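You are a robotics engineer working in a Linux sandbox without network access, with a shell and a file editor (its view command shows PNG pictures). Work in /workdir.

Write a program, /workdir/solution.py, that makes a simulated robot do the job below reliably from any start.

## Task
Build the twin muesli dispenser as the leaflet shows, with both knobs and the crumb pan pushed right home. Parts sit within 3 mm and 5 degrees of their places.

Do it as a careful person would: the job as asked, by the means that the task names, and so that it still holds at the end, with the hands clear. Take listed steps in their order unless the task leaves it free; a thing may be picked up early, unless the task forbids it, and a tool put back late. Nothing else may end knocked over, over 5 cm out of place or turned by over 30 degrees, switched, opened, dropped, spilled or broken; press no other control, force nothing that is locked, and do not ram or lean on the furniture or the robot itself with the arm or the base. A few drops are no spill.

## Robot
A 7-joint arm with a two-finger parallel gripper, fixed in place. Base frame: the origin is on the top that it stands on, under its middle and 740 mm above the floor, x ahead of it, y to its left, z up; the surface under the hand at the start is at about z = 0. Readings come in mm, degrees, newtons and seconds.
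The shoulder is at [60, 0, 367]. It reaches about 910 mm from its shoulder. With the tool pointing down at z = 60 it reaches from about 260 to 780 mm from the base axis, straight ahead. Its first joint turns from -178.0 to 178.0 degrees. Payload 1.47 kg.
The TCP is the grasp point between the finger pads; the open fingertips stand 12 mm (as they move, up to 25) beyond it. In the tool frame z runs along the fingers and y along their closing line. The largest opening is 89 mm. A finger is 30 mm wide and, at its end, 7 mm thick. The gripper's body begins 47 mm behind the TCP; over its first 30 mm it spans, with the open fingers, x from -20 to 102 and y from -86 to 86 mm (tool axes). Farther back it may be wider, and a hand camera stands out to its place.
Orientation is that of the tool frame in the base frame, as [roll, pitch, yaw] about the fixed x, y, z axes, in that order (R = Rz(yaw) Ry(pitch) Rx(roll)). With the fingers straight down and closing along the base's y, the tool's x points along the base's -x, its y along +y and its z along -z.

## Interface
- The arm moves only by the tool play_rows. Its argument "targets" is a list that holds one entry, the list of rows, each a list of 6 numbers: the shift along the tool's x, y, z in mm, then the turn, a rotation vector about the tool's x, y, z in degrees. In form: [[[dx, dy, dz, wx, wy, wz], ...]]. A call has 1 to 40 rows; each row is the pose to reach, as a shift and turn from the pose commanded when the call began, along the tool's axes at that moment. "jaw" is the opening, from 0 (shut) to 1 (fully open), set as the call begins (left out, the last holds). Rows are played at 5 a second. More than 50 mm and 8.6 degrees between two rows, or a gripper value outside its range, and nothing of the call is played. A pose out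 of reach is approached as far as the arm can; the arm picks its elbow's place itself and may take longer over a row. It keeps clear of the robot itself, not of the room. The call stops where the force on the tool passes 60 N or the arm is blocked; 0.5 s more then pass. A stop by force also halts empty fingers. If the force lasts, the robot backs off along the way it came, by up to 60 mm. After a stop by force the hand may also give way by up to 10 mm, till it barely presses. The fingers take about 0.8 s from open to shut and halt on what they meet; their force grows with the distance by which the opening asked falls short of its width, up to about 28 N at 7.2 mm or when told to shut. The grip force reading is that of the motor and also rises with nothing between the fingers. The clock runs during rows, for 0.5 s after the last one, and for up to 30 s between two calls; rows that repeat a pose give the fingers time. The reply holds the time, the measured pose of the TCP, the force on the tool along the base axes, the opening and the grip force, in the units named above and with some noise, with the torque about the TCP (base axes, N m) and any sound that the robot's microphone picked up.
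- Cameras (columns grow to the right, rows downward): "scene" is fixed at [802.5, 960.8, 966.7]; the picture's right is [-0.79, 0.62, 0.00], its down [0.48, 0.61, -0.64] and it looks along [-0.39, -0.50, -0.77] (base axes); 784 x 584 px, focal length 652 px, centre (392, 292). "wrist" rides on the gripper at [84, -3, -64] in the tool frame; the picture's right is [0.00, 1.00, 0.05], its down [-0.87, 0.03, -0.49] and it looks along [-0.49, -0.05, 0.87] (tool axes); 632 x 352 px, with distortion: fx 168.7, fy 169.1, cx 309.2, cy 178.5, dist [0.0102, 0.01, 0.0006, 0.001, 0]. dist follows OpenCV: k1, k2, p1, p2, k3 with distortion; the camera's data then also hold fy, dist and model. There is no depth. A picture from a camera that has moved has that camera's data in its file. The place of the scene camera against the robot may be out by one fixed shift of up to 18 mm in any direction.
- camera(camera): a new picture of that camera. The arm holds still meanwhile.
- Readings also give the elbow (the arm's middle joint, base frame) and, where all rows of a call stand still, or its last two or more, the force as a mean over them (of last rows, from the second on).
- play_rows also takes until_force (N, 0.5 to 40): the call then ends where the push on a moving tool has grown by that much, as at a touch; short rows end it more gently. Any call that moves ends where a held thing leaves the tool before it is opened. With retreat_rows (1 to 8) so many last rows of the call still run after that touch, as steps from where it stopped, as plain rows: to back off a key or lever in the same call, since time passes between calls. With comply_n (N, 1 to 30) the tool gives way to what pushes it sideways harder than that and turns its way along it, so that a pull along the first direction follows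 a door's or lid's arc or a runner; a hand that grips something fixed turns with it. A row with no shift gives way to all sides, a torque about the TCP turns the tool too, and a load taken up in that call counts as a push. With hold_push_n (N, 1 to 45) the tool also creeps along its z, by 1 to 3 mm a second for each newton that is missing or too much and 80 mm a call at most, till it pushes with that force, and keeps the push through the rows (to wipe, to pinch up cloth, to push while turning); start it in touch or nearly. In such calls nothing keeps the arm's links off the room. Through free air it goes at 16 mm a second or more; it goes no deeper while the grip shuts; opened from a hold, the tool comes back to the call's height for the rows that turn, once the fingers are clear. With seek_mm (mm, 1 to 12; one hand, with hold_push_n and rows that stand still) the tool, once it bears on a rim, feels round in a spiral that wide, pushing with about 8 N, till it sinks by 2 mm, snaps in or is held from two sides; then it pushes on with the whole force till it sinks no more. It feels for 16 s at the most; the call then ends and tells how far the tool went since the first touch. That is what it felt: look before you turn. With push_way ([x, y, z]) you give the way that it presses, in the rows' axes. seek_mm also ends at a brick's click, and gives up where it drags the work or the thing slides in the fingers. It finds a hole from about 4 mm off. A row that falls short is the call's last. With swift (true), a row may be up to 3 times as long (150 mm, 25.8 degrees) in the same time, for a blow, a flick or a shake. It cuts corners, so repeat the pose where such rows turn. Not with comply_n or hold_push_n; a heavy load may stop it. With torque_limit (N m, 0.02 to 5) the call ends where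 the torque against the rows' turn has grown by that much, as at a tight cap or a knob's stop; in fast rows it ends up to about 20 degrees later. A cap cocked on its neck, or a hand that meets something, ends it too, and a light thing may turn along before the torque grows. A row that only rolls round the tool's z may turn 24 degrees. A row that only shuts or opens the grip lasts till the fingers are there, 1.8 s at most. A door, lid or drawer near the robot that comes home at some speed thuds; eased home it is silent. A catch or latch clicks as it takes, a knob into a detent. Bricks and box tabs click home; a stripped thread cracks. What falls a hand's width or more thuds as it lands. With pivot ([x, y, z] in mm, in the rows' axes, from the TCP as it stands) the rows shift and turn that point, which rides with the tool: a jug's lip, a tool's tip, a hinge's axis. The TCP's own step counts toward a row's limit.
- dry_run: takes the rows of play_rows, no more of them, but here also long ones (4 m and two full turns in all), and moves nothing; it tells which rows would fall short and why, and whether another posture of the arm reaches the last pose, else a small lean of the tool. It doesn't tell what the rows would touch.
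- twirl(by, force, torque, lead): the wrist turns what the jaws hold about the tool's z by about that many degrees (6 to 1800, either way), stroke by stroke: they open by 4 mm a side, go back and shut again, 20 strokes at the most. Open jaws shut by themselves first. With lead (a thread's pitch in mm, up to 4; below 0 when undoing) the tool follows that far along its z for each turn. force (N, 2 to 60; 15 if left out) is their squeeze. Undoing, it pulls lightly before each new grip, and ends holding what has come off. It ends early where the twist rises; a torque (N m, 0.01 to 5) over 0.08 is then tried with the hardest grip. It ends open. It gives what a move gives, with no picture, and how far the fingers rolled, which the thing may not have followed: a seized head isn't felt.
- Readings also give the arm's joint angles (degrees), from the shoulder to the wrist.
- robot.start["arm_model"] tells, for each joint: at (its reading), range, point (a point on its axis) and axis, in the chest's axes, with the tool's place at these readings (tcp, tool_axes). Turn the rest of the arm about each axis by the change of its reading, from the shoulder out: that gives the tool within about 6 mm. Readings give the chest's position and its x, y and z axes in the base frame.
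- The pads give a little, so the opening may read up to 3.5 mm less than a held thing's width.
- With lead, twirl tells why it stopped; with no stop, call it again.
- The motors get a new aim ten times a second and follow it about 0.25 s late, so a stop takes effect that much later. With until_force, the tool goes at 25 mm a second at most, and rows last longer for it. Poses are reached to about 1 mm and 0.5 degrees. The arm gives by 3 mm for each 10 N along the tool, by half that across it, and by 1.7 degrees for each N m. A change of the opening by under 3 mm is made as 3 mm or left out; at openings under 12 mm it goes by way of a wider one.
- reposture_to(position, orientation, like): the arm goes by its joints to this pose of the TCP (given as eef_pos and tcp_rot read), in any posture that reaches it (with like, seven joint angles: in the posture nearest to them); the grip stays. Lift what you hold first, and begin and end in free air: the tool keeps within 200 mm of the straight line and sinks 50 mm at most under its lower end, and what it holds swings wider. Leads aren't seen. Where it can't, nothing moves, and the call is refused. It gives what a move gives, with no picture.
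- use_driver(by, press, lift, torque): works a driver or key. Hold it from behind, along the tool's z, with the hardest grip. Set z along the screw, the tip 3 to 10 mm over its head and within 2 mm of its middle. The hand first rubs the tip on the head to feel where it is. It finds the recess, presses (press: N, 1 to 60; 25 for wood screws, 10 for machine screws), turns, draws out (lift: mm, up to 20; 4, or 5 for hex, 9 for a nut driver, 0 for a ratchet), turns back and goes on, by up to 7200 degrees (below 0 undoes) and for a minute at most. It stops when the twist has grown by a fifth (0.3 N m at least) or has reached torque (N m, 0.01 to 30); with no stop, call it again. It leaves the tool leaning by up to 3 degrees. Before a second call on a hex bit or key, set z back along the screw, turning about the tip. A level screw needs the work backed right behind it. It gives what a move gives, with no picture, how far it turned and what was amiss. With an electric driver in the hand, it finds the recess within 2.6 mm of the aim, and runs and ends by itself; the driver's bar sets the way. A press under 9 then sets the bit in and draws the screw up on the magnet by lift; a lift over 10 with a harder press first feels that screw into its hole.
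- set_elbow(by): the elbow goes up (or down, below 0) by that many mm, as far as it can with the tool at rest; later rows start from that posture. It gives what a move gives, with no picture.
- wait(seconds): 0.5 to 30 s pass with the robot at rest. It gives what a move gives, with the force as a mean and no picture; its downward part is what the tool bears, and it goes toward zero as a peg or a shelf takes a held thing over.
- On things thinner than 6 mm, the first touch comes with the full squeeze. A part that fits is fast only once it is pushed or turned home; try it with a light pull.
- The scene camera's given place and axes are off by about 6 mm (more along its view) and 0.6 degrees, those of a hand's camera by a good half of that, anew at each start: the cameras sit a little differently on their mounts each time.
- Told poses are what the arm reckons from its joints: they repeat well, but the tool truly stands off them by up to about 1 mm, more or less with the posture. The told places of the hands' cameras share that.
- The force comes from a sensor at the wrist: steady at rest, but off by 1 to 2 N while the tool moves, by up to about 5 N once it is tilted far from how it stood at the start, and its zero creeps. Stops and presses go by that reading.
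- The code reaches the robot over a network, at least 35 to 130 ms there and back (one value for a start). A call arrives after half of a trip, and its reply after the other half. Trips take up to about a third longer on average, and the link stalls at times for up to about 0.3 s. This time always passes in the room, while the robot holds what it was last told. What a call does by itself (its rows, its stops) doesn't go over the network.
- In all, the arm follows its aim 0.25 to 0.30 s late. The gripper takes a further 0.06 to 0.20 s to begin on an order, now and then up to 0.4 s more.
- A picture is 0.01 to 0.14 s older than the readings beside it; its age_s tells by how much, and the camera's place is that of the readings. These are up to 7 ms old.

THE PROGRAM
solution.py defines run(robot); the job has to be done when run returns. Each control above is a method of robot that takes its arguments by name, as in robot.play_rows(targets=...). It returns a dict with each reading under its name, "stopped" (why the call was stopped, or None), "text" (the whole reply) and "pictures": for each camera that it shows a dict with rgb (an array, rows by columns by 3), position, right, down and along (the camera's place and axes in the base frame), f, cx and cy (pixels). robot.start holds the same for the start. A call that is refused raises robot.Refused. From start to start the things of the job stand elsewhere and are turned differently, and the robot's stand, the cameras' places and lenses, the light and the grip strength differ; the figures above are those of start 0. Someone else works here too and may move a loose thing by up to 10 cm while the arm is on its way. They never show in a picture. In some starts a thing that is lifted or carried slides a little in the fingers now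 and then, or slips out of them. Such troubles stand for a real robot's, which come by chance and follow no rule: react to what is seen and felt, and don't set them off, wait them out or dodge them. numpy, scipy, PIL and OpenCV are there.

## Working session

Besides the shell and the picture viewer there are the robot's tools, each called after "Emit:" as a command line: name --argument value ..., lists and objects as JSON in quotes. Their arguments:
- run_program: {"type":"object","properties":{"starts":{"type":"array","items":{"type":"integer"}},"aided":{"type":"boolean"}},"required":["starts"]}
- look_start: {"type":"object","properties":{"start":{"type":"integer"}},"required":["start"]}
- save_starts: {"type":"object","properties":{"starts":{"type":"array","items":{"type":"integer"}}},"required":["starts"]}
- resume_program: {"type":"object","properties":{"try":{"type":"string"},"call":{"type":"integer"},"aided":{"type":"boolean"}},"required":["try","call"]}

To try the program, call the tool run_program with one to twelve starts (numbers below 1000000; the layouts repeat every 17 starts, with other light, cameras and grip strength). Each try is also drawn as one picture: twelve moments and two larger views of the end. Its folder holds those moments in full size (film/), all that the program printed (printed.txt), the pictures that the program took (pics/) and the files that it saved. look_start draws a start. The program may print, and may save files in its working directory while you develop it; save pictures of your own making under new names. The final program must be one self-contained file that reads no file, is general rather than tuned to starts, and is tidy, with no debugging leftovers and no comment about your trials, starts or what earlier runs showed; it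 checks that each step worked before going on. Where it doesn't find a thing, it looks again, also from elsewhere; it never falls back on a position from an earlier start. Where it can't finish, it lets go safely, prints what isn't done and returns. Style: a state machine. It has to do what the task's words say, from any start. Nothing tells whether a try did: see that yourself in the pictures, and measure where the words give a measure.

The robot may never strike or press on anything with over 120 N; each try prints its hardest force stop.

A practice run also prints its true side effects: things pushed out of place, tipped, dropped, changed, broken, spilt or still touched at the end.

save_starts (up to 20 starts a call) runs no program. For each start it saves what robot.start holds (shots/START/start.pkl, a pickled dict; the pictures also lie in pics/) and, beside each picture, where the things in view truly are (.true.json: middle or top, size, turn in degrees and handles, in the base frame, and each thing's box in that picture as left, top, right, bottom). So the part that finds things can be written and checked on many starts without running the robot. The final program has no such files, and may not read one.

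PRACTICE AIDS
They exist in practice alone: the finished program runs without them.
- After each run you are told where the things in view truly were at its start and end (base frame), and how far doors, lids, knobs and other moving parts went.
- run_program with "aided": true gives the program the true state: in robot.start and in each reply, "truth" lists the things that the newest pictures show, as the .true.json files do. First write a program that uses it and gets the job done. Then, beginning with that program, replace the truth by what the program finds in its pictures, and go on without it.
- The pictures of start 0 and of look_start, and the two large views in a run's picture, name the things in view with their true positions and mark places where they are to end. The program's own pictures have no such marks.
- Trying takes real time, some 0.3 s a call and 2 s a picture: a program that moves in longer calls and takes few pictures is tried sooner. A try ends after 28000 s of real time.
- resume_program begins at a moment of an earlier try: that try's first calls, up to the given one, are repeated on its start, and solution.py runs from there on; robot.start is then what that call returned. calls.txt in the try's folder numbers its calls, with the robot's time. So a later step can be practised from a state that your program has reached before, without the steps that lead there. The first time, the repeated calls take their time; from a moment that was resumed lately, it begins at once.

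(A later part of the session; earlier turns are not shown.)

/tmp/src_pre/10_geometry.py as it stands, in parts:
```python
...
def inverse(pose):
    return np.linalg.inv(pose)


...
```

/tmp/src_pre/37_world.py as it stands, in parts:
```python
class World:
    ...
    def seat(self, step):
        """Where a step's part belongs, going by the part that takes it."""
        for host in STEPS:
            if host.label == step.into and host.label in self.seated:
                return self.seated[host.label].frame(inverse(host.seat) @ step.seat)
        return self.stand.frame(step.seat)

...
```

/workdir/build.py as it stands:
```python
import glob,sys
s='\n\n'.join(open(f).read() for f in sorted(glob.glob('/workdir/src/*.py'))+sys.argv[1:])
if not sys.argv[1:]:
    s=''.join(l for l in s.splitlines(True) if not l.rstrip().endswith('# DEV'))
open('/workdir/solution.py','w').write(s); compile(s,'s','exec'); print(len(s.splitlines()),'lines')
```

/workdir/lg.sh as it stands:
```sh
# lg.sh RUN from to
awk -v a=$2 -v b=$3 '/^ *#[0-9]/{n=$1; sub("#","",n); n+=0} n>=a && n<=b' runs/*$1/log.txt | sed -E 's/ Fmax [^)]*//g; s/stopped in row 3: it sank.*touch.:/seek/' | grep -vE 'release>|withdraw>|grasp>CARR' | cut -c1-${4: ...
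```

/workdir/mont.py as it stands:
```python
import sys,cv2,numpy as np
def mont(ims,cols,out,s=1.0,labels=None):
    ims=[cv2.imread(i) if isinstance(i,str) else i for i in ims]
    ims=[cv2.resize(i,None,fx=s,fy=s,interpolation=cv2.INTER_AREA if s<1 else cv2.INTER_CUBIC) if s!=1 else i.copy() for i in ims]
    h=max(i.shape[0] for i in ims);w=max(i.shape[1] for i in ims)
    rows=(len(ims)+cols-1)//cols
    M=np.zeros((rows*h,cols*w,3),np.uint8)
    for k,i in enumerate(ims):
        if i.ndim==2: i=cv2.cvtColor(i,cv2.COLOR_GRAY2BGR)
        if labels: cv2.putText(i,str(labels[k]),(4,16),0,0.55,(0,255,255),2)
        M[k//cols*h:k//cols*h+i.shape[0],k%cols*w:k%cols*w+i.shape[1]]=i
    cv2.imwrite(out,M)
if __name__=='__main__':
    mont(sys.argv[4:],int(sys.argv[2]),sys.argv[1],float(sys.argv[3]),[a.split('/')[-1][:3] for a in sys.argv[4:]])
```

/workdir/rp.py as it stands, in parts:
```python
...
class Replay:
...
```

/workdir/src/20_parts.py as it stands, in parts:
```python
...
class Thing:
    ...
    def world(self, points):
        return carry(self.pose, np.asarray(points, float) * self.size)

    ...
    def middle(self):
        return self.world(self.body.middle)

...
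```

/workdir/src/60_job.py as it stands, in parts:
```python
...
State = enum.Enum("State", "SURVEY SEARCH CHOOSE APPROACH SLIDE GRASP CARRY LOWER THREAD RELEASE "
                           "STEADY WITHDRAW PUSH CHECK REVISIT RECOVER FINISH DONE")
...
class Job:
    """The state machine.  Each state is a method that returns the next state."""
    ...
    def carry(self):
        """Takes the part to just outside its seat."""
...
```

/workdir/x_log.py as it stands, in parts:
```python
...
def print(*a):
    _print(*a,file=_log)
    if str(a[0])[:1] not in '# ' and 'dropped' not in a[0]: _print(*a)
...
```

```bash
cd /workdir; cat > x_t.py <<'EOF'
# ---- DEV: believe that the second hopper is seated while it is still on the table
_choose=Job.choose; _seen=[]
def choose(s):
    r=_choose(s)
    if r==State.APPROACH and s.plan.grip.swing: _seen.append(1)
    if r==State.APPROACH and s.step and s.step.part=='hopper' and len(s.steps_left)==3 and not _seen:
        _seen.append(1); s.part.pose,s.part.views,s.world.seated[s.step.label]=s.world.seat(s.step),[],s.part; print('PRETEND'); return State.CHOOSE
    return r
Job.choose=choose
EOF
python3 build.py x_log.py x_t.py
```

```text
2594 lines
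```

Emit:
run_program --starts '[123,144,149,108]' --aided true

```text
start 123: the program ran to its end; ended at 1694 s after 1100 calls; force stops 0; side effects: none; picture: runs/051_start123/film.png
truly, at the start (base frame, mm): crumb pan middle [451.0, 376.0, 10.0], turned 75.0 degrees; muesli tag middle [319.0, -105.0, 20.0], turned -154.0 degrees; chute middle [119.0, 417.0, 38.0], turned 114.0 degrees; paddle wheel middle [217.0, 175.0, 12.0], turned 90.0 degrees; portion knob middle [479.0, 587.0, 14.0], turned -116.0 degrees; hopper middle [408.0, 16.0, 34.0], turned -106.0 degrees; hopper lid middle [460.0, 125.0, 9.0], turned 67.0 degrees; granola tag middle [446.0, 541.0, 20.0], turned -121.0 degrees; chute middle [279.0, 588.0, 38.0], turned 144.0 degrees; paddle wheel middle [365.0, 577.0, 12.0], turned 77.0 degrees; portion knob middle [390.0, -111.0, 14.0], turned -144.0 degrees; hopper middle [184.0, 693.0, 64.0], turned 178.0 degrees; hopper lid middle [490.0, 696.0, 9.0], turned 12.0 degrees; dispenser stand middle [274.0, 382.0, 58.0], turned 84.0 degrees; leaflet middle [24.0, 800.0, 125.0], turned 85.0 degrees
truly, at the end (base frame, mm): crumb pan middle [269.0, 383.0, 20.0], turned 84.0 degrees; muesli tag middle [284.0, 260.0, 133.0], turned -96.0 degrees; chute middle [258.0, 319.0, 133.0], turned 84.0 degrees; paddle wheel middle [257.0, 318.0, 140.0], turned -96.0 degrees; portion knob middle [285.0, 445.0, 140.0], turned 84.0 degrees; hopper middle [271.0, 447.0, 235.0], turned -96.0 degrees; hopper lid middle [270.0, 446.0, 315.0], turned 84.0 degrees; granola tag middle [308.0, 500.0, 133.0], turned -96.0 degrees; chute middle [271.0, 446.0, 133.0], turned -96.0 degrees; paddle wheel middle [269.0, 447.0, 140.0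], turned 84.0 degrees; portion knob middle [272.0, 316.0, 140.0], turned 85.0 degrees; hopper middle [258.0, 318.0, 235.0], turned 84.0 degrees; hopper lid middle [257.0, 318.0, 315.0], turned 84.0 degrees; dispenser stand middle [274.0, 382.0, 58.0], turned 84.0 degrees
CARRY: the stand or the part has shifted
LOWER: the muesli tag meets nothing
LOWER: the muesli tag meets nothing
CARRY: the stand or the part has shifted
CARRY: the stand or the part has shifted
CARRY: the stand or the part has shifted
CHOOSE: there is no way to take the knob
CHOOSE: there is no way to take the knob
CHOOSE: there is no way to take the knob
The dispenser is built.
END left lid[-1.2,1,2.2;0,0] right lid[-0.9,1,2.2;0,0] mem 1018

start 144: the program ran to its end; ended at 1320 s after 947 calls; force stops 0; side effects: none; picture: runs/051_start144/film.png
truly, at the start (base frame, mm): crumb pan middle [598.0, -23.0, 10.0], turned 40.0 degrees; muesli tag middle [277.0, -396.0, 20.0], turned 11.0 degrees; chute middle [295.0, 153.0, 38.0], turned -62.0 degrees; paddle wheel middle [259.0, -75.0, 12.0], turned 25.0 degrees; portion knob middle [449.0, -245.0, 14.0], turned 79.0 degrees; hopper middle [144.0, -306.0, 65.0], turned -44.0 degrees; hopper lid middle [694.0, 140.0, 8.0], turned -129.0 degrees; granola tag middle [472.0, -189.0, 20.0], turned 78.0 degrees; chute middle [507.0, 397.0, 38.0], turned -161.0 degrees; paddle wheel middle [618.0, 289.0, 12.0], turned 35.0 degrees; portion knob middle [223.0, -397.0, 14.0], turned 12.0 degrees; hopper middle [618.0, 495.0, 34.0], turned -132.0 degrees; hopper lid middle [839.0, 296.0, 8.0], turned 81.0 degrees; parts rest middle [458.0, -208.0, 3.0], turned 79.0 degrees; hopper holder middle [218.0, -205.0, 3.0], turned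 47.0 degrees; parts rest middle [260.0, -391.0, 3.0], turned 12.0 degrees
truly, at the end (base frame, mm): crumb pan middle [445.0, 93.0, 20.0], turned 53.0 degrees; muesli tag middle [393.0, -25.0, 137.0], turned 53.0 degrees; chute middle [402.0, 43.0, 138.0], turned -127.0 degrees; paddle wheel middle [401.0, 43.0, 144.0], turned -127.0 degrees; portion knob middle [413.0, 34.0, 144.0], turned 53.0 degrees; hopper middle [482.0, 149.0, 243.0], turned -127.0 degrees; hopper lid middle [403.0, 43.0, 326.0], turned 53.0 degrees; granola tag middle [544.0, 176.0, 137.0], turned 53.0 degrees; chute middle [481.0, 149.0, 138.0], turned -126.0 degrees; paddle wheel middle [480.0, 150.0, 144.0], turned 54.0 degrees; portion knob middle [493.0, 140.0, 144.0], turned 54.0 degrees; hopper middle [402.0, 43.0, 243.0], turned -127.0 degrees; hopper lid middle [482.0, 148.0, 326.0], turned -127.0 degrees; dispenser stand middle [449.0, 90.0, 59.0], turned 53.0 degrees
The dispenser is built.
END right lid[-0.6,-1.9,1.4;0,0] mem 828

start 149: the program ran to its end; ended at 1422 s after 959 calls; force stops 0; side effects: none; picture: runs/051_start149/film.png
truly, at the start (base frame, mm): crumb pan middle [526.0, -134.0, 12.0], turned -122.0 degrees; muesli tag middle [402.0, -320.0, 23.0], turned -142.0 degrees; chute middle [189.0, -126.0, 42.0], turned 75.0 degrees; paddle wheel middle [268.0, -186.0, 14.0], turned 46.0 degrees; portion knob middle [350.0, -361.0, 16.0], turned 45.0 degrees; hopper middle [39.0, -412.0, 50.0], turned -83.0 degrees; hopper lid middle [256.0, -415.0, 10.0], turned 61.0 degrees; granola tag middle [673.0, 33.0, 23.0], turned -156.0 degrees; chute middle [463.0, 230.0, 42.0], turned -168.0 degrees; paddle wheel middle [579.0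, 144.0, 14.0], turned 15.0 degrees; portion knob middle [612.0, 3.0, 16.0], turned 31.0 degrees; hopper middle [769.0, 419.0, 37.0], turned 126.0 degrees; hopper lid middle [699.0, 260.0, 10.0], turned 143.0 degrees; leaflet middle [398.0, 466.0, 132.0], turned 49.0 degrees; hopper holder middle [559.0, 342.0, 5.0], turned 59.0 degrees; dispenser stand middle [384.0, 2.0, 64.0], turned 50.0 degrees
truly, at the end (base frame, mm): crumb pan middle [379.0, 7.0, 22.0], turned 50.0 degrees; muesli tag middle [315.0, -114.0, 147.0], turned -130.0 degrees; chute middle [329.0, -45.0, 147.0], turned -130.0 degrees; paddle wheel middle [419.0, 64.0, 154.0], turned -130.0 degrees; portion knob middle [432.0, 53.0, 154.0], turned 50.0 degrees; hopper middle [329.0, -45.0, 259.0], turned -130.0 degrees; hopper lid middle [421.0, 63.0, 346.0], turned 50.0 degrees; granola tag middle [487.0, 89.0, 147.0], turned -130.0 degrees; chute middle [420.0, 64.0, 147.0], turned -130.0 degrees; paddle wheel middle [328.0, -43.0, 154.0], turned 50.0 degrees; portion knob middle [341.0, -54.0, 154.0], turned 50.0 degrees; hopper middle [421.0, 64.0, 259.0], turned 50.0 degrees; hopper lid middle [330.0, -45.0, 346.0], turned 50.0 degrees
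the crumb pan does not sit right
the crumb pan does not sit right
GRASP: the fingers did not close on the hopper
APPROACH: the lid is gone
The dispenser is built.
END left lid[0.2,-1.5,2.4;0,0] right lid[0.6,-1.5,2.4;0,0] mem 802

start 108: the program ran to its end; ended at 1331 s after 902 calls; force stops 0; side effects: none; picture: runs/051_start108/film.png
truly, at the start (base frame, mm): crumb pan middle [479.0, 184.0, 18.0], turned 90.0 degrees; muesli tag middle [527.0, -10.0, 29.0], turned -98.0 degrees; chute middle [209.0, -14.0, 49.0], turned 88.0 degrees; paddle wheel middle [337.0, -40.0, 20.0], turned 64.0 degrees; portion knob middle [477.0, -73.0, 22.0], turned 81.0 degrees; hopper middle [234.0, -163.0, 78.0], turned -60.0 degrees; hopper lid middle [468.0, 448.0, 16.0], turned -95.0 degrees; granola tag middle [451.0, -227.0, 29.0], turned -134.0 degrees; chute middle [136.0, 340.0, 49.0], turned -9.0 degrees; paddle wheel middle [347.0, 434.0, 20.0], turned 90.0 degrees; portion knob middle [381.0, -290.0, 22.0], turned 135.0 degrees; hopper middle [323.0, 690.0, 78.0], turned -76.0 degrees; hopper lid middle [465.0, 641.0, 16.0], turned 174.0 degrees; dispenser stand middle [297.0, 198.0, 72.0], turned 84.0 degrees; hopper holder middle [327.0, 543.0, 11.0], turned -80.0 degrees
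truly, at the end (base frame, mm): crumb pan middle [291.0, 198.0, 28.0], turned 85.0 degrees; muesli tag middle [310.0, 59.0, 157.0], turned -95.0 degrees; chute middle [278.0, 126.0, 157.0], turned 84.0 degrees; paddle wheel middle [277.0, 127.0, 165.0], turned 84.0 degrees; portion knob middle [308.0, 269.0, 164.0], turned 84.0 degrees; hopper middle [278.0, 126.0, 273.0], turned -96.0 degrees; hopper lid middle [292.0, 273.0, 363.0], turned -96.0 degrees; granola tag middle [335.0, 333.0, 157.0], turned -96.0 degrees; chute middle [293.0, 272.0, 157.0], turned -96.0 degrees; paddle wheel middle [291.0, 271.0, 165.0], turned 84.0 degrees; portion knob middle [294.0, 125.0, 164.0], turned 84.0 degrees; hopper middle [292.0, 273.0, 273.0], turned -96.0 degrees; hopper lid middle [279.0, 126.0, 363.0], turned 84.0 degrees
PRETEND
LOWER: the lid meets nothing
APPROACH: the hopper is gone
The dispenser is built.
END mem 851
```

```bash
cd /workdir; sh lg.sh 051_start123 0 1100 | head -150
```

```text
#37 survey>SEAR   cpu7
#89 search>CHOO rest:189mm|43 hopper:2mm|50 hopper:2mm|37 muesli tag:6mm|43 granola tag:2mm|43 knob:7mm|35 missing []  cpu162
#89 choose>APPR == crumb pan cost 9 w4 lean 0,0 
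#99 approach>GRAS  pan[-0.7,0,0.1|67] pan[0,0,-0.1|60] pan[0.1,0.1,-0.1|69]
#109 carry>LOWE  held[0,0.3,-0.4|63] stand[-0.2,0.5,-0.1|62] held[0,-0.2,-0.2|60] stand[0.3,0.1,0|59] stand[0,0.1,0|42]
#123 lower>RELE  creep(0.2)
#150 push>CHEC  stand[-0.1,-0.3,-0.4|49] creep(1)
#152 check>CHOO  stand[0,0.1,0.4|69] seated[1.4,-1,1.4,1.9,-0.5,-0.7|57]
#152 choose>APPR == muesli tag cost 28 w4 lean 15,15 
#165 approach>GRAS  mues[-0.4,0.9,0.5|45] mues[-1.1,1,-0.5|44] mues[-0.3,0.4,0.3|55]
#175 carry>None  held[2.9,3.4,0.6|55] stand[-0.1,-0.2,0.2|66] held[-8.9,5.9,3.7|55] stand[0,-0.1,0.1|66]
CARRY: the stand or the part has shifted
#178 recover>CARR  
#184 carry>LOWE  held[0,0,-0.5|60] stand[0,0,-0.1|67] held[0,-0.1,-0.2|55] stand[-0.2,0.1,0.1|69] stand[-0.1,-0.6,-0.2|60]
#205 lower>None  creep(None)
LOWER: the muesli tag meets nothing
#208 recover>CARR  
#214 carry>LOWE  held[-0.1,0.5,-0.6|58] stand[0.2,0.3,0.1|67] held[-0.1,0.5,-0.4|54] stand[-0.2,0.2,0.1|68] stand[-0.2,-0.6,-0.2|60]
#235 lower>None  creep(None)
LOWER: the muesli tag meets nothing
#238 recover>CARR  
#242 carry>None  held[8.6,-9.2,2.6|39] stand[0.7,0.7,0.1|72]
CARRY: the stand or the part has shifted
#243 recover>CARR  
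#249 carry>LOWE  held[0,-0.2,0|47] stand[0,0,0|72] held[-2.5,-0.6,-7|49] stand[-0.1,0.1,-0.1|73]
#266 lower>RELE  creep(0.2)
#272 check>RECO  mues[0.2,-0.2,0.2|50]
#273 recover>CHOO  
#273 choose>APPR == muesli tag cost 28 w4 lean 0,0 
#283 approach>GRAS  mues[0.2,-0.1,-0.4|42] mues[-0.3,0.4,0.2|54] mues[0,-0.2,0.1|62]
#293 carry>None  held[2.1,1,7.6|52] stand[-0.1,-0.1,0.1|68] held[1.7,13,-1.4|55] stand[0.1,-0.4,0.1|68]
CARRY: the stand or the part has shifted
#296 recover>CARR  
#299 carry>None  held[-4,-16,-6.4|52] stand[-0.1,0.3,-0.1|70]
CARRY: the stand or the part has shifted
#300 recover>CARR  
#306 carry>LOWE  held[2.3,2.3,7.4|54] stand[0.1,0.1,0|71] held[0.1,1.7,-0.1|61] stand[0,-0.1,0|68] stand[0,-0.2,0|66]
#341 lower>RELE  creep(-3.8) centre(0.6,-0.6,-0.5,0.3,0.3,-0.5,0.6)
#343 steady>WITH  sway -0.0/[0]
#348 check>CHOO  stand[0,0.2,0|71] seated[1.1,0,-0.6,-0.4,-0.4,0|73]
#348 choose>APPR == granola tag cost 0 w4 lean 0,0 
#361 approach>GRAS  gran[0.7,-0.1,-0.5|41] gran[0.4,-0.4,0.3|62] gran[-0.1,-0.1,-0.1|58]
#370 carry>LOWE  held[0,-0.1,-0.7|67] stand[0,0,-0.3|67] held[0,0.2,-0.1|62] stand[0,0.1,0|68] stand[-0.4,-0.3,0|65]
#406 lower>RELE  creep(0.6) centre(0.5,-0.5,-0.5,-0.5,0.5,-0.4,0.5)
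#408 steady>WITH  sway -0.1/[0]
#413 check>CHOO  stand[0.2,0,0|66] seated[0,0.4,0.4,-0.1,0.4,0|72]
#413 choose>APPR == left chute cost 2 w53 lean 0,0 
#425 approach>GRAS  chut[-0.3,-0.7,-0.3|74] chut[-0.4,-0.2,0.1|74] chut[0,0,0.1|73]
#434 carry>LOWE  held[0,0.3,-0.5|59] stand[0.3,0.4,0.1|70] held[0,-0.3,-0.1|65] stand[0,-0.3,0|69] stand[0.1,0,0|73]
#452 lower>RELE  creep(0.1)
#458 check>CHOO  stand[-0.1,0.2,0|70] seated[-0.1,-1.3,-1,-1.1,-0.2,0|68]
#458 choose>APPR == right chute cost 21 w3 lean 0,0 
#471 approach>GRAS  chut[0,-0.1,0.2|70] chut[0,0,0.6|70] chut[0.2,0.1,-0.1|75]
#481 carry>LOWE  held[0,0.5,-0.1|68] stand[0.2,0.3,-0.2|62] held[0,0.7,0|70] stand[0.2,0.1,-0.1|67] stand[0.1,-0.3,0|56]
#501 lower>RELE  creep(-0.5)
#507 check>CHOO  stand[-0.2,0.2,0|63] seated[0.1,-0.2,-0.2,0,0.1,0.2|74]
#507 choose>APPR == right wheel cost 2 w53 lean 0,0 
#517 approach>GRAS  whee[0,-0.1,0.2|60] whee[0.6,0,-0.1|56] whee[0.1,-0.2,0.3|61]
#526 carry>LOWE  held[0,0.3,1.2|59] stand[0,0.1,0|65] held[0,-0.5,0.2|57] stand[0,-0.1,0|67] stand[0.2,-0.4,0.1|59]
#547 lower>RELE  creep(0.4)
#553 check>CHOO  stand[-0.2,0.1,0|65] seated[-0.3,0.4,-0.5,0,1.1,-0.1|38]
#553 choose>APPR == park wheel cost 82 w53 lean 21,15 
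#565 approach>GRAS  whee[-0.5,0.1,0.2|53] whee[0.1,0.2,-0.3|58] whee[0,-0.2,-0.3|58]
#576 carry>LOWE  held[0,-0.1,-0.3|32] stand[-0.3,0.3,0.2|68] held[0,0,0|32] stand[0,0.1,0|65]
#591 lower>RELE  creep(3.6)
#597 check>RECO  whee[1.6,-3.1,-1.8|33]
#598 recover>CHOO  
#598 choose>APPR == left wheel cost 2 w53 lean 0,0 
#607 approach>GRAS  whee[0,0,-0.3|52] whee[0,0.1,-0.5|60] whee[-0.2,-0.1,0|62]
#616 carry>LOWE  held[0,1,0.8|62] stand[0,-0.1,0|64] held[0,0.6,0.9|63] stand[0.1,0.1,0|64] stand[-0.6,-0.3,0|58]
#638 lower>RELE  creep(0.8)
#644 check>CHOO  stand[0.6,0.1,0|65] seated[0,0.3,3.6,-0.1,13,0.3|47]
#644 choose>APPR == right knob cost 40 w30 lean 0,0  cpu8
#657 approach>GRAS  knob[0,0.3,0.2|60] knob[0.1,-0.5,0.4|59] knob[0,0.1,0.2|55]
#667 carry>THRE  held[0,-0.6,-0.8|44] stand[-0.2,0.2,-0.1|67] held[0,-0.7,-0.2|51] stand[0,0.2,0|68] stand[-0.3,-0.2,-0.1|67]
#687 thread>RELE  creep(0.9) held[-3.5,1.9,-1|35] stand[0.1,-0.4,0.1|68]
#693 check>CHOO  stand[0,-0.1,0|69] seated[0.2,0.8,-1.8,2.4,-0.1,-0.3|53]
#693 choose>APPR == park hopper cost 55 w3 lean 60,30  cpu320
#706 approach>GRAS  hopp[0,0.1,0|43] hopp[0.1,-0.3,0|47] hopp[-0.1,0,0|40] cpu13
#721 carry>LOWE  held[-0.1,-0.2,0|42] stand[-0.2,-0.1,0.1|70] held[-0.2,-0.3,-0.2|51] stand[-0.1,-0.3,0.1|66]
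#735 lower>RELE  creep(-0.3)
#741 check>RECO  hopp[0.2,-0.3,0.3|53]
#742 recover>CHOO  
#742 choose>None   cpu310
CHOOSE: there is no way to take the knob
#742 recover>SEAR  
#768 search>CHOO wheel:2mm|47 wheel:2mm|38 rest:189mm|41 hopper:2mm|42 knob:494mm|44 missing []  cpu43
#768 choose>None   cpu280
CHOOSE: there is no way to take the knob
#768 recover>SEAR  
#799 search>CHOO wheel:2mm|47 wheel:2mm|38 rest:189mm|41 hopper:2mm|42 knob:4mm|38 missing []  cpu54
#799 choose>None   cpu302
CHOOSE: there is no way to take the knob
#799 recover>SEAR  
#829 search>CHOO wheel:2mm|47 wheel:2mm|38 rest:189mm|41 hopper:2mm|42 knob:3mm|40 missing []  cpu53
#829 choose>APPR == left knob cost 73 w30 lean 26,15 
#841 approach>GRAS  knob[-0.5,0.4,0.2|53] knob[-0.2,0,-0.1|57] knob[0.4,-0.3,0.2|51]
#852 carry>THRE  held[0,-0.7,-0.2|39] stand[0,-0.1,-0.3|64] held[-6,2.4,-3.4|43] stand[0.1,0.2,0|64] stand[-0.4,-0.4,-0.1|66]
#889 thread>RELE  creep(34) creep(None) creep(None) held[0,0.4,0.1|41] stand[0.1,0.4,0.4|64]
#895 check>CHOO  stand[0.1,-0.3,-0.2|64] seated[-0.8,-0.1,-1.2,1.6,0,-0.4|46]
#895 choose>REVI  
#905 revisit>STEA  stand[0.1,0.3,-0.1|66]
#906 steady>WITH  sway -0.2/[0]
#911 check>CHOO  stand[-0.1,-0.3,0|66] seated[-1.3,0.3,1.3,0,0.2,0|72]
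#911 choose>REVI  
#921 revisit>STEA  stand[0.1,0.5,0.4|64]
#922 steady>WITH  sway 0.1/[0]
#927 check>CHOO  stand[0.1,-0.3,0.1|66] seated[1,0,0.5,-0.6,0.1,0.2|66]
#927 choose>APPR == right hopper cost 1 w3 lean 0,0 
#941 approach>GRAS  hopp[0.2,0.1,-0.1|56] hopp[0,0,0|49] hopp[0,-0.1,0.1|45]
#950 carry>LOWE  held[0,0.5,-0.1|45] stand[0,0.2,-0.2|64] held[0,0.4,-0.2|49] stand[0.1,0.1,-0.1|62] stand[-0.1,-0.6,0|62]
#965 lower>RELE  creep(0.5)
#971 check>CHOO  stand[-0.1,0.5,0|64] seated[0.4,-0.2,0.2,0,0.1,0.1|48]
#971 choose>APPR == left hopper cost 1 w3 lean 0,0 
#981 approach>GRAS  hopp[0.2,0.4,0|53] hopp[0.1,-0.1,-0.1|54] hopp[-0.1,0,0|52]
#993 carry>LOWE  held[0,0.4,0|46] stand[0.1,0.2,0|62] held[0,0,0.1|49] stand[0,-0.1,0|63] stand[0.3,-0.4,0.1|56]
#1009 lower>RELE  creep(0.3)
#1015 check>CHOO  stand[-0.3,0.3,-0.1|63] seated[-0.1,-0.1,0.4,0.1,0.2,0.1|47]
#1015 choose>APPR == right lid cost 1 w21 lean 0,0 
#1026 approach>GRAS  lid[0.1,-0.2,-0.2|77] lid[-0.2,0,0.1|56] lid[0,-0.1,0|46]
#1036 carry>LOWE  held[0,1,-0.6|65] stand[-0.1,0.4,-0.1|66] held[0,1.2,-0.5|64] stand[0.2,-0.1,-0.1|60] stand[-0.2,0,-0.1|64]
#1049 lower>RELE  creep(1.2)
#1055 check>CHOO  stand[-0.1,0.1,0.2|61] seated[-0.4,-0.3,0.8,-0.1,0.1,-0.3|79]
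#1055 choose>APPR == left lid cost 67 w21 lean 45,45 
#1069 approach>GRAS  lid[0.6,0.1,0.3|72] lid[0.3,-0.1,-0.1|66] lid[0.2,0.1,-0.1|66]
#1080 carry>LOWE  held[-0.6,0.6,0.3|62] stand[0,0.2,0.1|60] held[-1.5,1.5,0.7|67] stand[0,0,-0.1|62] stand[0,0,0|12]
#1092 lower>RELE  creep(2.1)
#1098 check>CHOO  stand[-0.1,-0.2,0.1|60] seated[0.6,0.7,1.2,-0.9,0.9,-0.1|74]
#1098 choose>FINI  
The dispenser is built.
#1099 finish>DONE  
END left lid[-1.2,1,2.2;0,0] right lid[-0.9,1,2.2;0,0] mem 1018
```

```bash
cd /workdir; sh lg.sh 051_start149 0 260; echo ...; sh lg.sh 051_start149 700 960
```

```text
#45 survey>SEAR   cpu8
#62 search>CHOO hopper:1mm|48 hopper:1mm|46 missing []  cpu112
#62 choose>APPR == crumb pan cost 6 w4 lean 0,0 
#76 approach>GRAS  pan[-1.4,-0.8,-0.3|62] pan[-0.2,-0.1,-0.1|62] pan[0,-0.2,0|49]
#87 carry>LOWE  held[0,-0.1,-0.2|53] stand[-0.1,0.2,0|67] held[0,-1.5,-0.1|47] stand[-0.2,0,0|66] stand[0,0,0|10]
#101 lower>RELE  creep(1)
#129 push>CHEC  stand[0.7,0.7,0.1|37] creep(-0.1)
the crumb pan does not sit right
#136 check>PUSH  stand[-0.4,0.9,-0.1|72] seated[0,-3.5,1.8,0.7,0,-0.1|56] seated[-0.2,-4.5,1.9,0.4,-0.1,0.2|51]
#152 push>CHEC  stand[0,0,0|71] creep(0.9)
the crumb pan does not sit right
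#159 check>PUSH  stand[-0.2,-0.1,0.1|71] seated[0.1,-3.8,1.7,0.1,0.3,0.2|54] seated[0.3,-2.8,2.1,0.3,0.1,0.1|56]
#174 push>CHEC  stand[0,0,0|71] creep(1)
#176 check>CHOO  stand[0.1,0.2,0|70] seated[0.1,-1.7,1.6,0.9,0.1,0.7|56]
#176 choose>APPR == park hopper cost 27 w51 lean 15,15  cpu20
#190 approach>GRAS  hopp[0,0.1,-0.1|49] hopp[-0.2,-0.1,0.1|30] hopp[0,-0.1,0|23] cpu9
#192 grasp>None gap 70.8 
GRASP: the fingers did not close on the hopper
#194 recover>CHOO  
#194 choose>APPR == muesli tag cost 8 w4 lean 0,0 
#204 approach>GRAS  mues[0.1,0,-0.3|51] mues[0.1,0.2,-0.3|61] mues[0.1,0,0.2|61]
#213 carry>LOWE  held[0,-0.3,0.4|51] stand[0.1,-0.3,0|70] held[0,0.3,1.1|48] stand[0,0,0|71] stand[0,-0.4,-0.1|68]
#250 lower>RELE  creep(0.1) centre(0.5,-0.5,-0.6,0.3,0.4,-0.6,0.3)
#252 steady>WITH  sway -0.7/[0]
#257 check>CHOO  stand[0.1,0.7,0|72] seated[0.2,-0.2,0.5,-1.2,-0.1,-0.2|63]
#257 choose>APPR == granola tag cost 1 w4 lean 0,0 
...
    #720 play_rows seek [0.5, 0.2, -9.9]} F [-0.4, 0.2, 2.0] 
#722 lower>RELE  creep(14) SEEK(-4.1,-1.5,-3.6) creep(11) creep(12) creep(12) creep(11) SEEK(0.3,-0.1,-10) creep(1.1)
#728 check>CHOO  stand[0.2,0.7,0.1|66] seated[0.5,0,1.1,-0.2,0,0.4|46]
#728 choose>APPR == park hopper cost 35 w51 lean 15,15  cpu28
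#741 approach>GRAS  hopp[0.1,-0.2,0|48] hopp[-0.2,0,0.2|35] hopp[0,0,-0.1|22] cpu10
#753 carry>LOWE  held[-0.1,0.6,-0.2|39] stand[-0.1,0.1,0|62] held[0,-0.1,0.1|37] stand[0.2,0.2,0.1|66]
#769 lower>RELE  creep(-0.3)
#775 check>RECO  hopp[-0.3,0.5,-0.3|42] cpu7
#776 recover>CHOO  
#776 choose>APPR == right hopper cost 59 w3 lean 60,30 
#791 approach>GRAS  hopp[0.1,0,0|52] hopp[-0.2,0.1,0.1|52] hopp[-0.1,0,-0.1|49]
#805 carry>LOWE  held[0.1,0.2,0|48] stand[0.4,-0.2,-0.1|70] held[0.2,0.3,0|44] stand[0.1,0,0|68] stand[0.4,0,-0.1|57] cpu9
    #816 play_rows seek [0.2, -0.5, -11.7]} F [-0.6, -0.3, 1.3] 
#817 lower>RELE  creep(12) SEEK(0.1,-0.1,-12)
#823 check>CHOO  stand[-0.3,0,0.2|70] seated[1.7,-0.6,0.6,0,0,-0.3|52]
#823 choose>APPR == left lid cost 2 w23 lean 0,0 
#838 approach>None rest:445mm|59 missing ['lid'] lid[0.2,0.1,0|79] lid[0,0.1,0.1|56] lid[0.1,0.1,0|5]
APPROACH: the lid is gone
#840 recover>SEAR  
#873 search>CHOO wheel:2mm|49 hopper:1mm|46 missing []  cpu24
#873 choose>APPR == right lid cost 2 w23 lean 0,0 
#884 approach>GRAS  lid[0,0,0|76] lid[-0.1,0.2,0|58] lid[-0.3,0.1,0|54]
#894 carry>LOWE  held[0,-0.4,-0.1|58] stand[-0.2,0,0|73] held[0,-0.7,-0.4|57] stand[0,0,0|71] stand[0.2,-0.1,0|70]
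#909 lower>RELE  creep(1.2)
#915 check>CHOO  stand[-0.2,0.1,0|71] seated[-0.3,-1.1,0.6,0,-0.4,0.3|76]
#915 choose>APPR == left lid cost 4 w23 lean 0,0 
#928 approach>GRAS  lid[0.3,0.2,0|75] lid[0.1,0.1,-0.1|64] lid[0,0,0|58]
#938 carry>LOWE  held[0,0,0.4|64] stand[-0.1,0.1,0.1|66] held[0,0.6,0.3|58] stand[0.1,-0.2,0|66] stand[0,-0.5,0|59]
#951 lower>RELE  creep(1.6)
#957 check>CHOO  stand[-0.2,0.6,0|65] seated[0.5,-0.4,0.2,0.6,-0.2,0|74]
#957 choose>FINI  
The dispenser is built.
#958 finish>DONE  
END left lid[0.2,-1.5,2.4;0,0] right lid[0.6,-1.5,2.4;0,0] mem 802
```

```bash
cd /workdir; cat rp.py; cat t_held4.py; cat dev.py | head -40; ls runs/051_start123 runs/051_start123/pics | head -30
```

```text
from tr import *
class Replay:
    def __init__(s,run):
        s.run=run=glob.glob(f'runs/*{run}')[0] if not run.startswith('runs') else run
        s.L=pickle.load(open(f'{run}/log.pkl','rb')); s.r=Fake(); s.r.start=s.L['start']; s.arm=Arm(s.r); s.shots={x['n']:x for x in s.L['shots']}
    def view(s,n):
        x=s.shots[n]; a=s.arm; a.pose,a.joints,a.gap=x['pose'],x['joints'],x['gap']
        s.r.pic=loadpic(sorted(glob.glob(f"{s.run}/pics/*.png"),key=lambda f:int(os.path.basename(f).split('_')[0]))[2+list(s.shots).index(n)]); return a.look(x['cam'])
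    def world(s,n):
        x=s.shots[n]; s.arm.mounts.update(x['mounts']); w=World(s.arm.mounts); w.things=[Thing(*t) for t in x['things']]; w.stand=w.things[0] if w.things else None
        for k,i in x.get('seated',{}).items(): w.seated[k]=w.things[i]
        return w,(w.things[x['part']] if x['part'] is not None else None)
    def truth(s,n,size): return [x for x in (true_thing(t,size) for t in s.shots[n]['truth'] or []) if x]
    def list(s): print(' '.join(f"{n}:{x['state'][:4]}"+('*' if x['cam']=='scene' else '') for n,x in s.shots.items()))
    def show(s,ns,out='v/a.png',cols=2,k=1,over=True):
        ims=[]
        for n in ns:
            w,p=s.world(n); v=s.view(n); ims.append(draw(v,w.things if over else [],w.things,k))
        mont(ims,cols,out,labels=ns)
if __name__=='__main__':
    R=Replay(sys.argv[1])
    if len(sys.argv)>2: R.show([abs(int(a)) for a in sys.argv[2:]],over=int(sys.argv[2])>0)
    else: R.list()
from t_sl2 import *
half=int(sys.argv[1]); out=[]
for i,(R,n,p0,t,k,pick) in enumerate(c for c in cases('0[3-5]') if c[4]==0):
    x=R.shots[n]; d0=(t['centre']-p0.middle)@x['pose'][:3,:3]
    if i%2!=half or not (length(d0)>4.5 or p0.name=='hopper'): continue
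    w,p=R.world(n); V=[R.view(n-1),R.view(n)]; p.pose=p0.pose; w.FAINT=w.LIKELY=w.SURE=2
    s=w.follow_held(p,p0.pose,x['gap'],V)
    out.append((R.run[5:],n,p.name,d0,pick,x['pose'],[(g.score,*g.raw,length(g.middle-t['centre']),(g.middle-p0.middle)@x['pose'][:3,:3],sum(mismatch(g,p0.pose))) for g in w.found]))
    pickle.dump(out,open(f'/tmp/h{half}.pkl','wb'))
import glob,pickle,json,os,sys,time,types
import numpy as np, cv2
from mont import mont
np.set_printoptions(precision=2,suppress=True,linewidth=200)
def source(): return '\n\n'.join(open(f).read() for f in sorted(glob.glob('/workdir/src/*.py')))
for _f in sorted(glob.glob('/workdir/src/*.py')): exec(compile(open(_f).read(),_f,'exec'),globals())
def loadpic(png):
    d={k:(np.array(v) if isinstance(v,list) else v) for k,v in json.load(open(png[:-4]+'.json')).items()}
    d['rgb']=cv2.imread(png)[:,:,::-1].copy(); return d
def draw(view,things,others=(),s=2,crop=None,pad=25,col=(0,255,255)):
    im=cv2.resize(view.rgb[:,:,::-1],None,fx=s,fy=s,interpolation=cv2.INTER_CUBIC); al=[]
    for t in things:
        _,px,n=view.edge_points(t,others); al.append(px)
        for p in ((px+.5)*s-.5).round().astype(int): im[p[1]:p[1]+1+(s>2.5),p[0]:p[0]+1+(s>2.5)]=col
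    al=np.vstack(al) if al else []
    if crop and len(al):
        lo=np.maximum(al.min(0)-pad,0); hi=al.max(0)+pad
        im=im[int(lo[1]*s):int(hi[1]*s),int(lo[0]*s):int(hi[0]*s)]
    return im
def drawfit(view,things,others=(),size=420,pad=12):
    al=np.vstack([view.edge_points(t,others)[1] for t in things])
    if not len(al): return np.zeros((10,10,3),np.uint8)
    return draw(view,things,others,min(6,size/(np.ptp(al,axis=0).max()+2*pad)),True,pad)
runs/051_start123:
calls.txt
film
film.png
log.pkl
log.txt
pics
printed.txt
solution.py

runs/051_start123/pics:
000_scene.json
000_scene.png
000_wrist.json
000_wrist.png
002_scene.json
002_scene.png
004_wrist.json
004_wrist.png
006_wrist.json
006_wrist.png
009_wrist.json
009_wrist.png
011_wrist.json
011_wrist.png
014_wrist.json
014_wrist.png
017_wrist.json
017_wrist.png
020_wrist.json
```

```bash
cd /workdir; export OMP_NUM_THREADS=1 OPENBLAS_NUM_THREADS=1; cat > t.py <<'EOF'
from rp import *
R=Replay('051_start123')
for n,x in R.shots.items():
    if 155<n<345 and x['part'] is not None:
        w,p=R.world(n); t=[t for t in x['truth'] or [] if t['name']==p.name]
        T=x['pose']
        if t:
            t=t[0]; print(n,x['state'],x['cam'],'true in tool',carry(inverse(T),t['centre']),'believed',carry(inverse(T),p.middle),'tilt',t['tilt'],'yaw',t['yaw'],'gap',x['gap'],'size',round(p.size,3), 'z',round(t['centre'][2],1),round(p.middle[2],1))
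        else: print(n,x['state'],x['cam'],'unseen')
EOF
python3 t.py
```

```text
156 approach scene true in tool [-26.32  -1.45 171.19] believed [-26.92  -0.34 177.43] tilt 0 yaw -154.0 gap 24.1 size 0.944 z 20.0 13.8
158 approach wrist true in tool [-3.18 -1.19 84.55] believed [-2.89  0.02 91.04] tilt 0 yaw -154.0 gap 24.1 size 0.944 z 20.0 13.8
159 approach scene true in tool [-3.18 -1.19 84.55] believed [-1.49 -0.42 91.42] tilt 0 yaw -154.0 gap 24.1 size 0.944 z 20.0 13.8
165 approach wrist true in tool [-5.19 -1.15 28.74] believed [-3.51 -0.36 35.6 ] tilt 0 yaw -154.0 gap 24.1 size 0.944 z 20.0 13.8
171 carry wrist true in tool [-4.49  0.08 28.41] believed [-3.13  0.   35.71] tilt 0 yaw -96.0 gap 3.6 size 0.944 z 208.0 201.3
172 carry scene true in tool [-4.49  0.08 28.41] believed [-3.13  0.   35.71] tilt 0 yaw -96.0 gap 3.6 size 0.944 z 208.0 201.3
174 carry wrist true in tool [-5.17 -0.58 28.11] believed [-0.24  0.   39.14] tilt 1 yaw -96.0 gap 3.6 size 0.944 z 166.0 156.6
175 carry scene true in tool [-5.17 -0.58 28.11] believed [-0.24  0.   39.14] tilt 1 yaw -96.0 gap 3.6 size 0.944 z 166.0 156.6
180 carry wrist true in tool [-4.84 -0.46 28.6 ] believed [-9.17 -0.   45.02] tilt 4 yaw -96.0 gap 3.6 size 0.944 z 218.0 201.1
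181 carry scene true in tool [-4.84 -0.46 28.6 ] believed [-9.17 -0.   45.02] tilt 4 yaw -96.0 gap 3.6 size 0.944 z 218.0 201.1
183 carry wrist true in tool [-5.04 -0.33 27.85] believed [-9.17 -0.   45.02] tilt 4 yaw -96.0 gap 3.6 size 0.944 z 174.0 156.4
184 carry scene true in tool [-5.04 -0.33 27.85] believed [-9.17 -0.   45.02] tilt 4 yaw -96.0 gap 3.6 size 0.944 z 174.0 156.4
210 carry wrist true in tool [-4.88 -0.56 28.49] believed [-9.17 -0.   45.02] tilt 4 yaw -96.0 gap 3.6 size 0.944 z 218.0 201.0
211 carry scene true in tool [-4.88 -0.56 28.49] believed [-9.17 -0.   45.02] tilt 4 yaw -96.0 gap 3.6 size 0.944 z 218.0 201.0
213 carry wrist true in tool [-4.18 -0.01 27.81] believed [-9.17 -0.   45.02] tilt 4 yaw -96.0 gap 3.6 size 0.944 z 174.0 156.2
214 carry scene true in tool [-4.18 -0.01 27.81] believed [-9.17 -0.   45.02] tilt 4 yaw -96.0 gap 3.6 size 0.944 z 174.0 156.2
241 carry wrist true in tool [-5.35 -0.1  28.3 ] believed [-9.17 -0.   45.02] tilt 4 yaw -155.0 gap 3.6 size 0.944 z 211.0 193.9
242 carry scene true in tool [-5.35 -0.1  28.3 ] believed [-9.17 -0.   45.02] tilt 4 yaw -155.0 gap 3.6 size 0.944 z 211.0 193.9
245 carry wrist true in tool [-4.33 -0.17 28.07] believed [-0.57  0.   35.85] tilt 7 yaw -155.0 gap 3.6 size 0.944 z 201.0 193.8
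246 carry scene true in tool [-4.33 -0.17 28.07] believed [-0.57  0.   35.85] tilt 7 yaw -155.0 gap 3.6 size 0.944 z 201.0 193.8
248 carry wrist true in tool [-4.71 -0.6  28.42] believed [-0.57  0.   35.85] tilt 7 yaw -155.0 gap 3.6 size 0.944 z 51.0 44.2
249 carry scene true in tool [-4.71 -0.6  28.42] believed [-0.57  0.   35.85] tilt 7 yaw -155.0 gap 3.6 size 0.944 z 51.0 44.2
269 withdraw wrist true in tool [-11.94  -0.66  82.73] believed [-9.6  -0.87 89.58] tilt 0 yaw -155.0 gap 24.1 size 0.944 z 20.0 14.0
271 check wrist true in tool [-15.82  -0.75 172.41] believed [-12.68  -0.98 178.93] tilt 0 yaw -155.0 gap 24.1 size 0.944 z 20.0 14.0
272 check scene true in tool [-15.82  -0.75 172.41] believed [-12.68  -0.98 178.93] tilt 0 yaw -155.0 gap 24.1 size 0.944 z 20.0 14.0
277 approach wrist true in tool [ -8.32  -0.14 172.6 ] believed [-11.68  -0.39 178.79] tilt 0 yaw -155.0 gap 24.1 size 0.944 z 20.0 13.8
278 approach scene true in tool [ -8.32  -0.14 172.6 ] believed [-11.68  -0.39 178.79] tilt 0 yaw -155.0 gap 24.1 size 0.944 z 20.0 13.8
280 approach wrist true in tool [-7.42  0.28 80.  ] believed [-10.56  -0.08  86.19] tilt 0 yaw -155.0 gap 24.1 size 0.944 z 20.0 13.8
283 approach wrist true in tool [-7.33  0.28 25.4 ] believed [-10.97   0.    31.59] tilt 0 yaw -155.0 gap 24.1 size 0.944 z 20.0 13.8
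289 carry wrist true in tool [-7.59 -0.06 24.79] believed [-10.73   0.    31.59] tilt 0 yaw -96.0 gap 3.6 size 0.944 z 208.0 201.2
290 carry scene true in tool [-7.59 -0.06 24.79] believed [-10.73   0.    31.59] tilt 0 yaw -96.0 gap 3.6 size 0.944 z 208.0 201.2
292 carry wrist true in tool [-7.69 -0.16 24.63] believed [-8.63 -0.02 32.56] tilt 8 yaw -96.0 gap 3.6 size 0.944 z 164.0 156.3
293 carry scene true in tool [-7.69 -0.16 24.63] believed [-8.63 -0.02 32.56] tilt 8 yaw -96.0 gap 3.6 size 0.944 z 164.0 156.3
298 carry wrist true in tool [-8.24  0.12 23.87] believed [-6.88  0.01 45.79] tilt 6 yaw -95.0 gap 3.6 size 0.944 z 223.0 201.1
299 carry scene true in tool [-8.24  0.12 23.87] believed [-6.88  0.01 45.79] tilt 6 yaw -95.0 gap 3.6 size 0.944 z 223.0 201.1
302 carry wrist true in tool [-8.07  0.91 24.36] believed [-10.93   0.01  29.91] tilt 0 yaw -95.0 gap 3.6 size 0.944 z 207.0 201.4
303 carry scene true in tool [-8.07  0.91 24.36] believed [-10.93   0.01  29.91] tilt 0 yaw -95.0 gap 3.6 size 0.944 z 207.0 201.4
305 carry wrist true in tool [-8.14  0.13 24.41] believed [-8.62  0.02 32.2 ] tilt 7 yaw -95.0 gap 3.6 size 0.944 z 164.0 156.3
306 carry scene true in tool [-8.14  0.13 24.41] believed [-8.62  0.02 32.2 ] tilt 7 yaw -95.0 gap 3.6 size 0.944 z 164.0 156.3
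343 steady wrist true in tool [-8.31  0.38 27.76] believed [-8.61  0.12 32.19] tilt 0 yaw -96.0 gap 24.1 size 0.944 z 133.0 128.6
```

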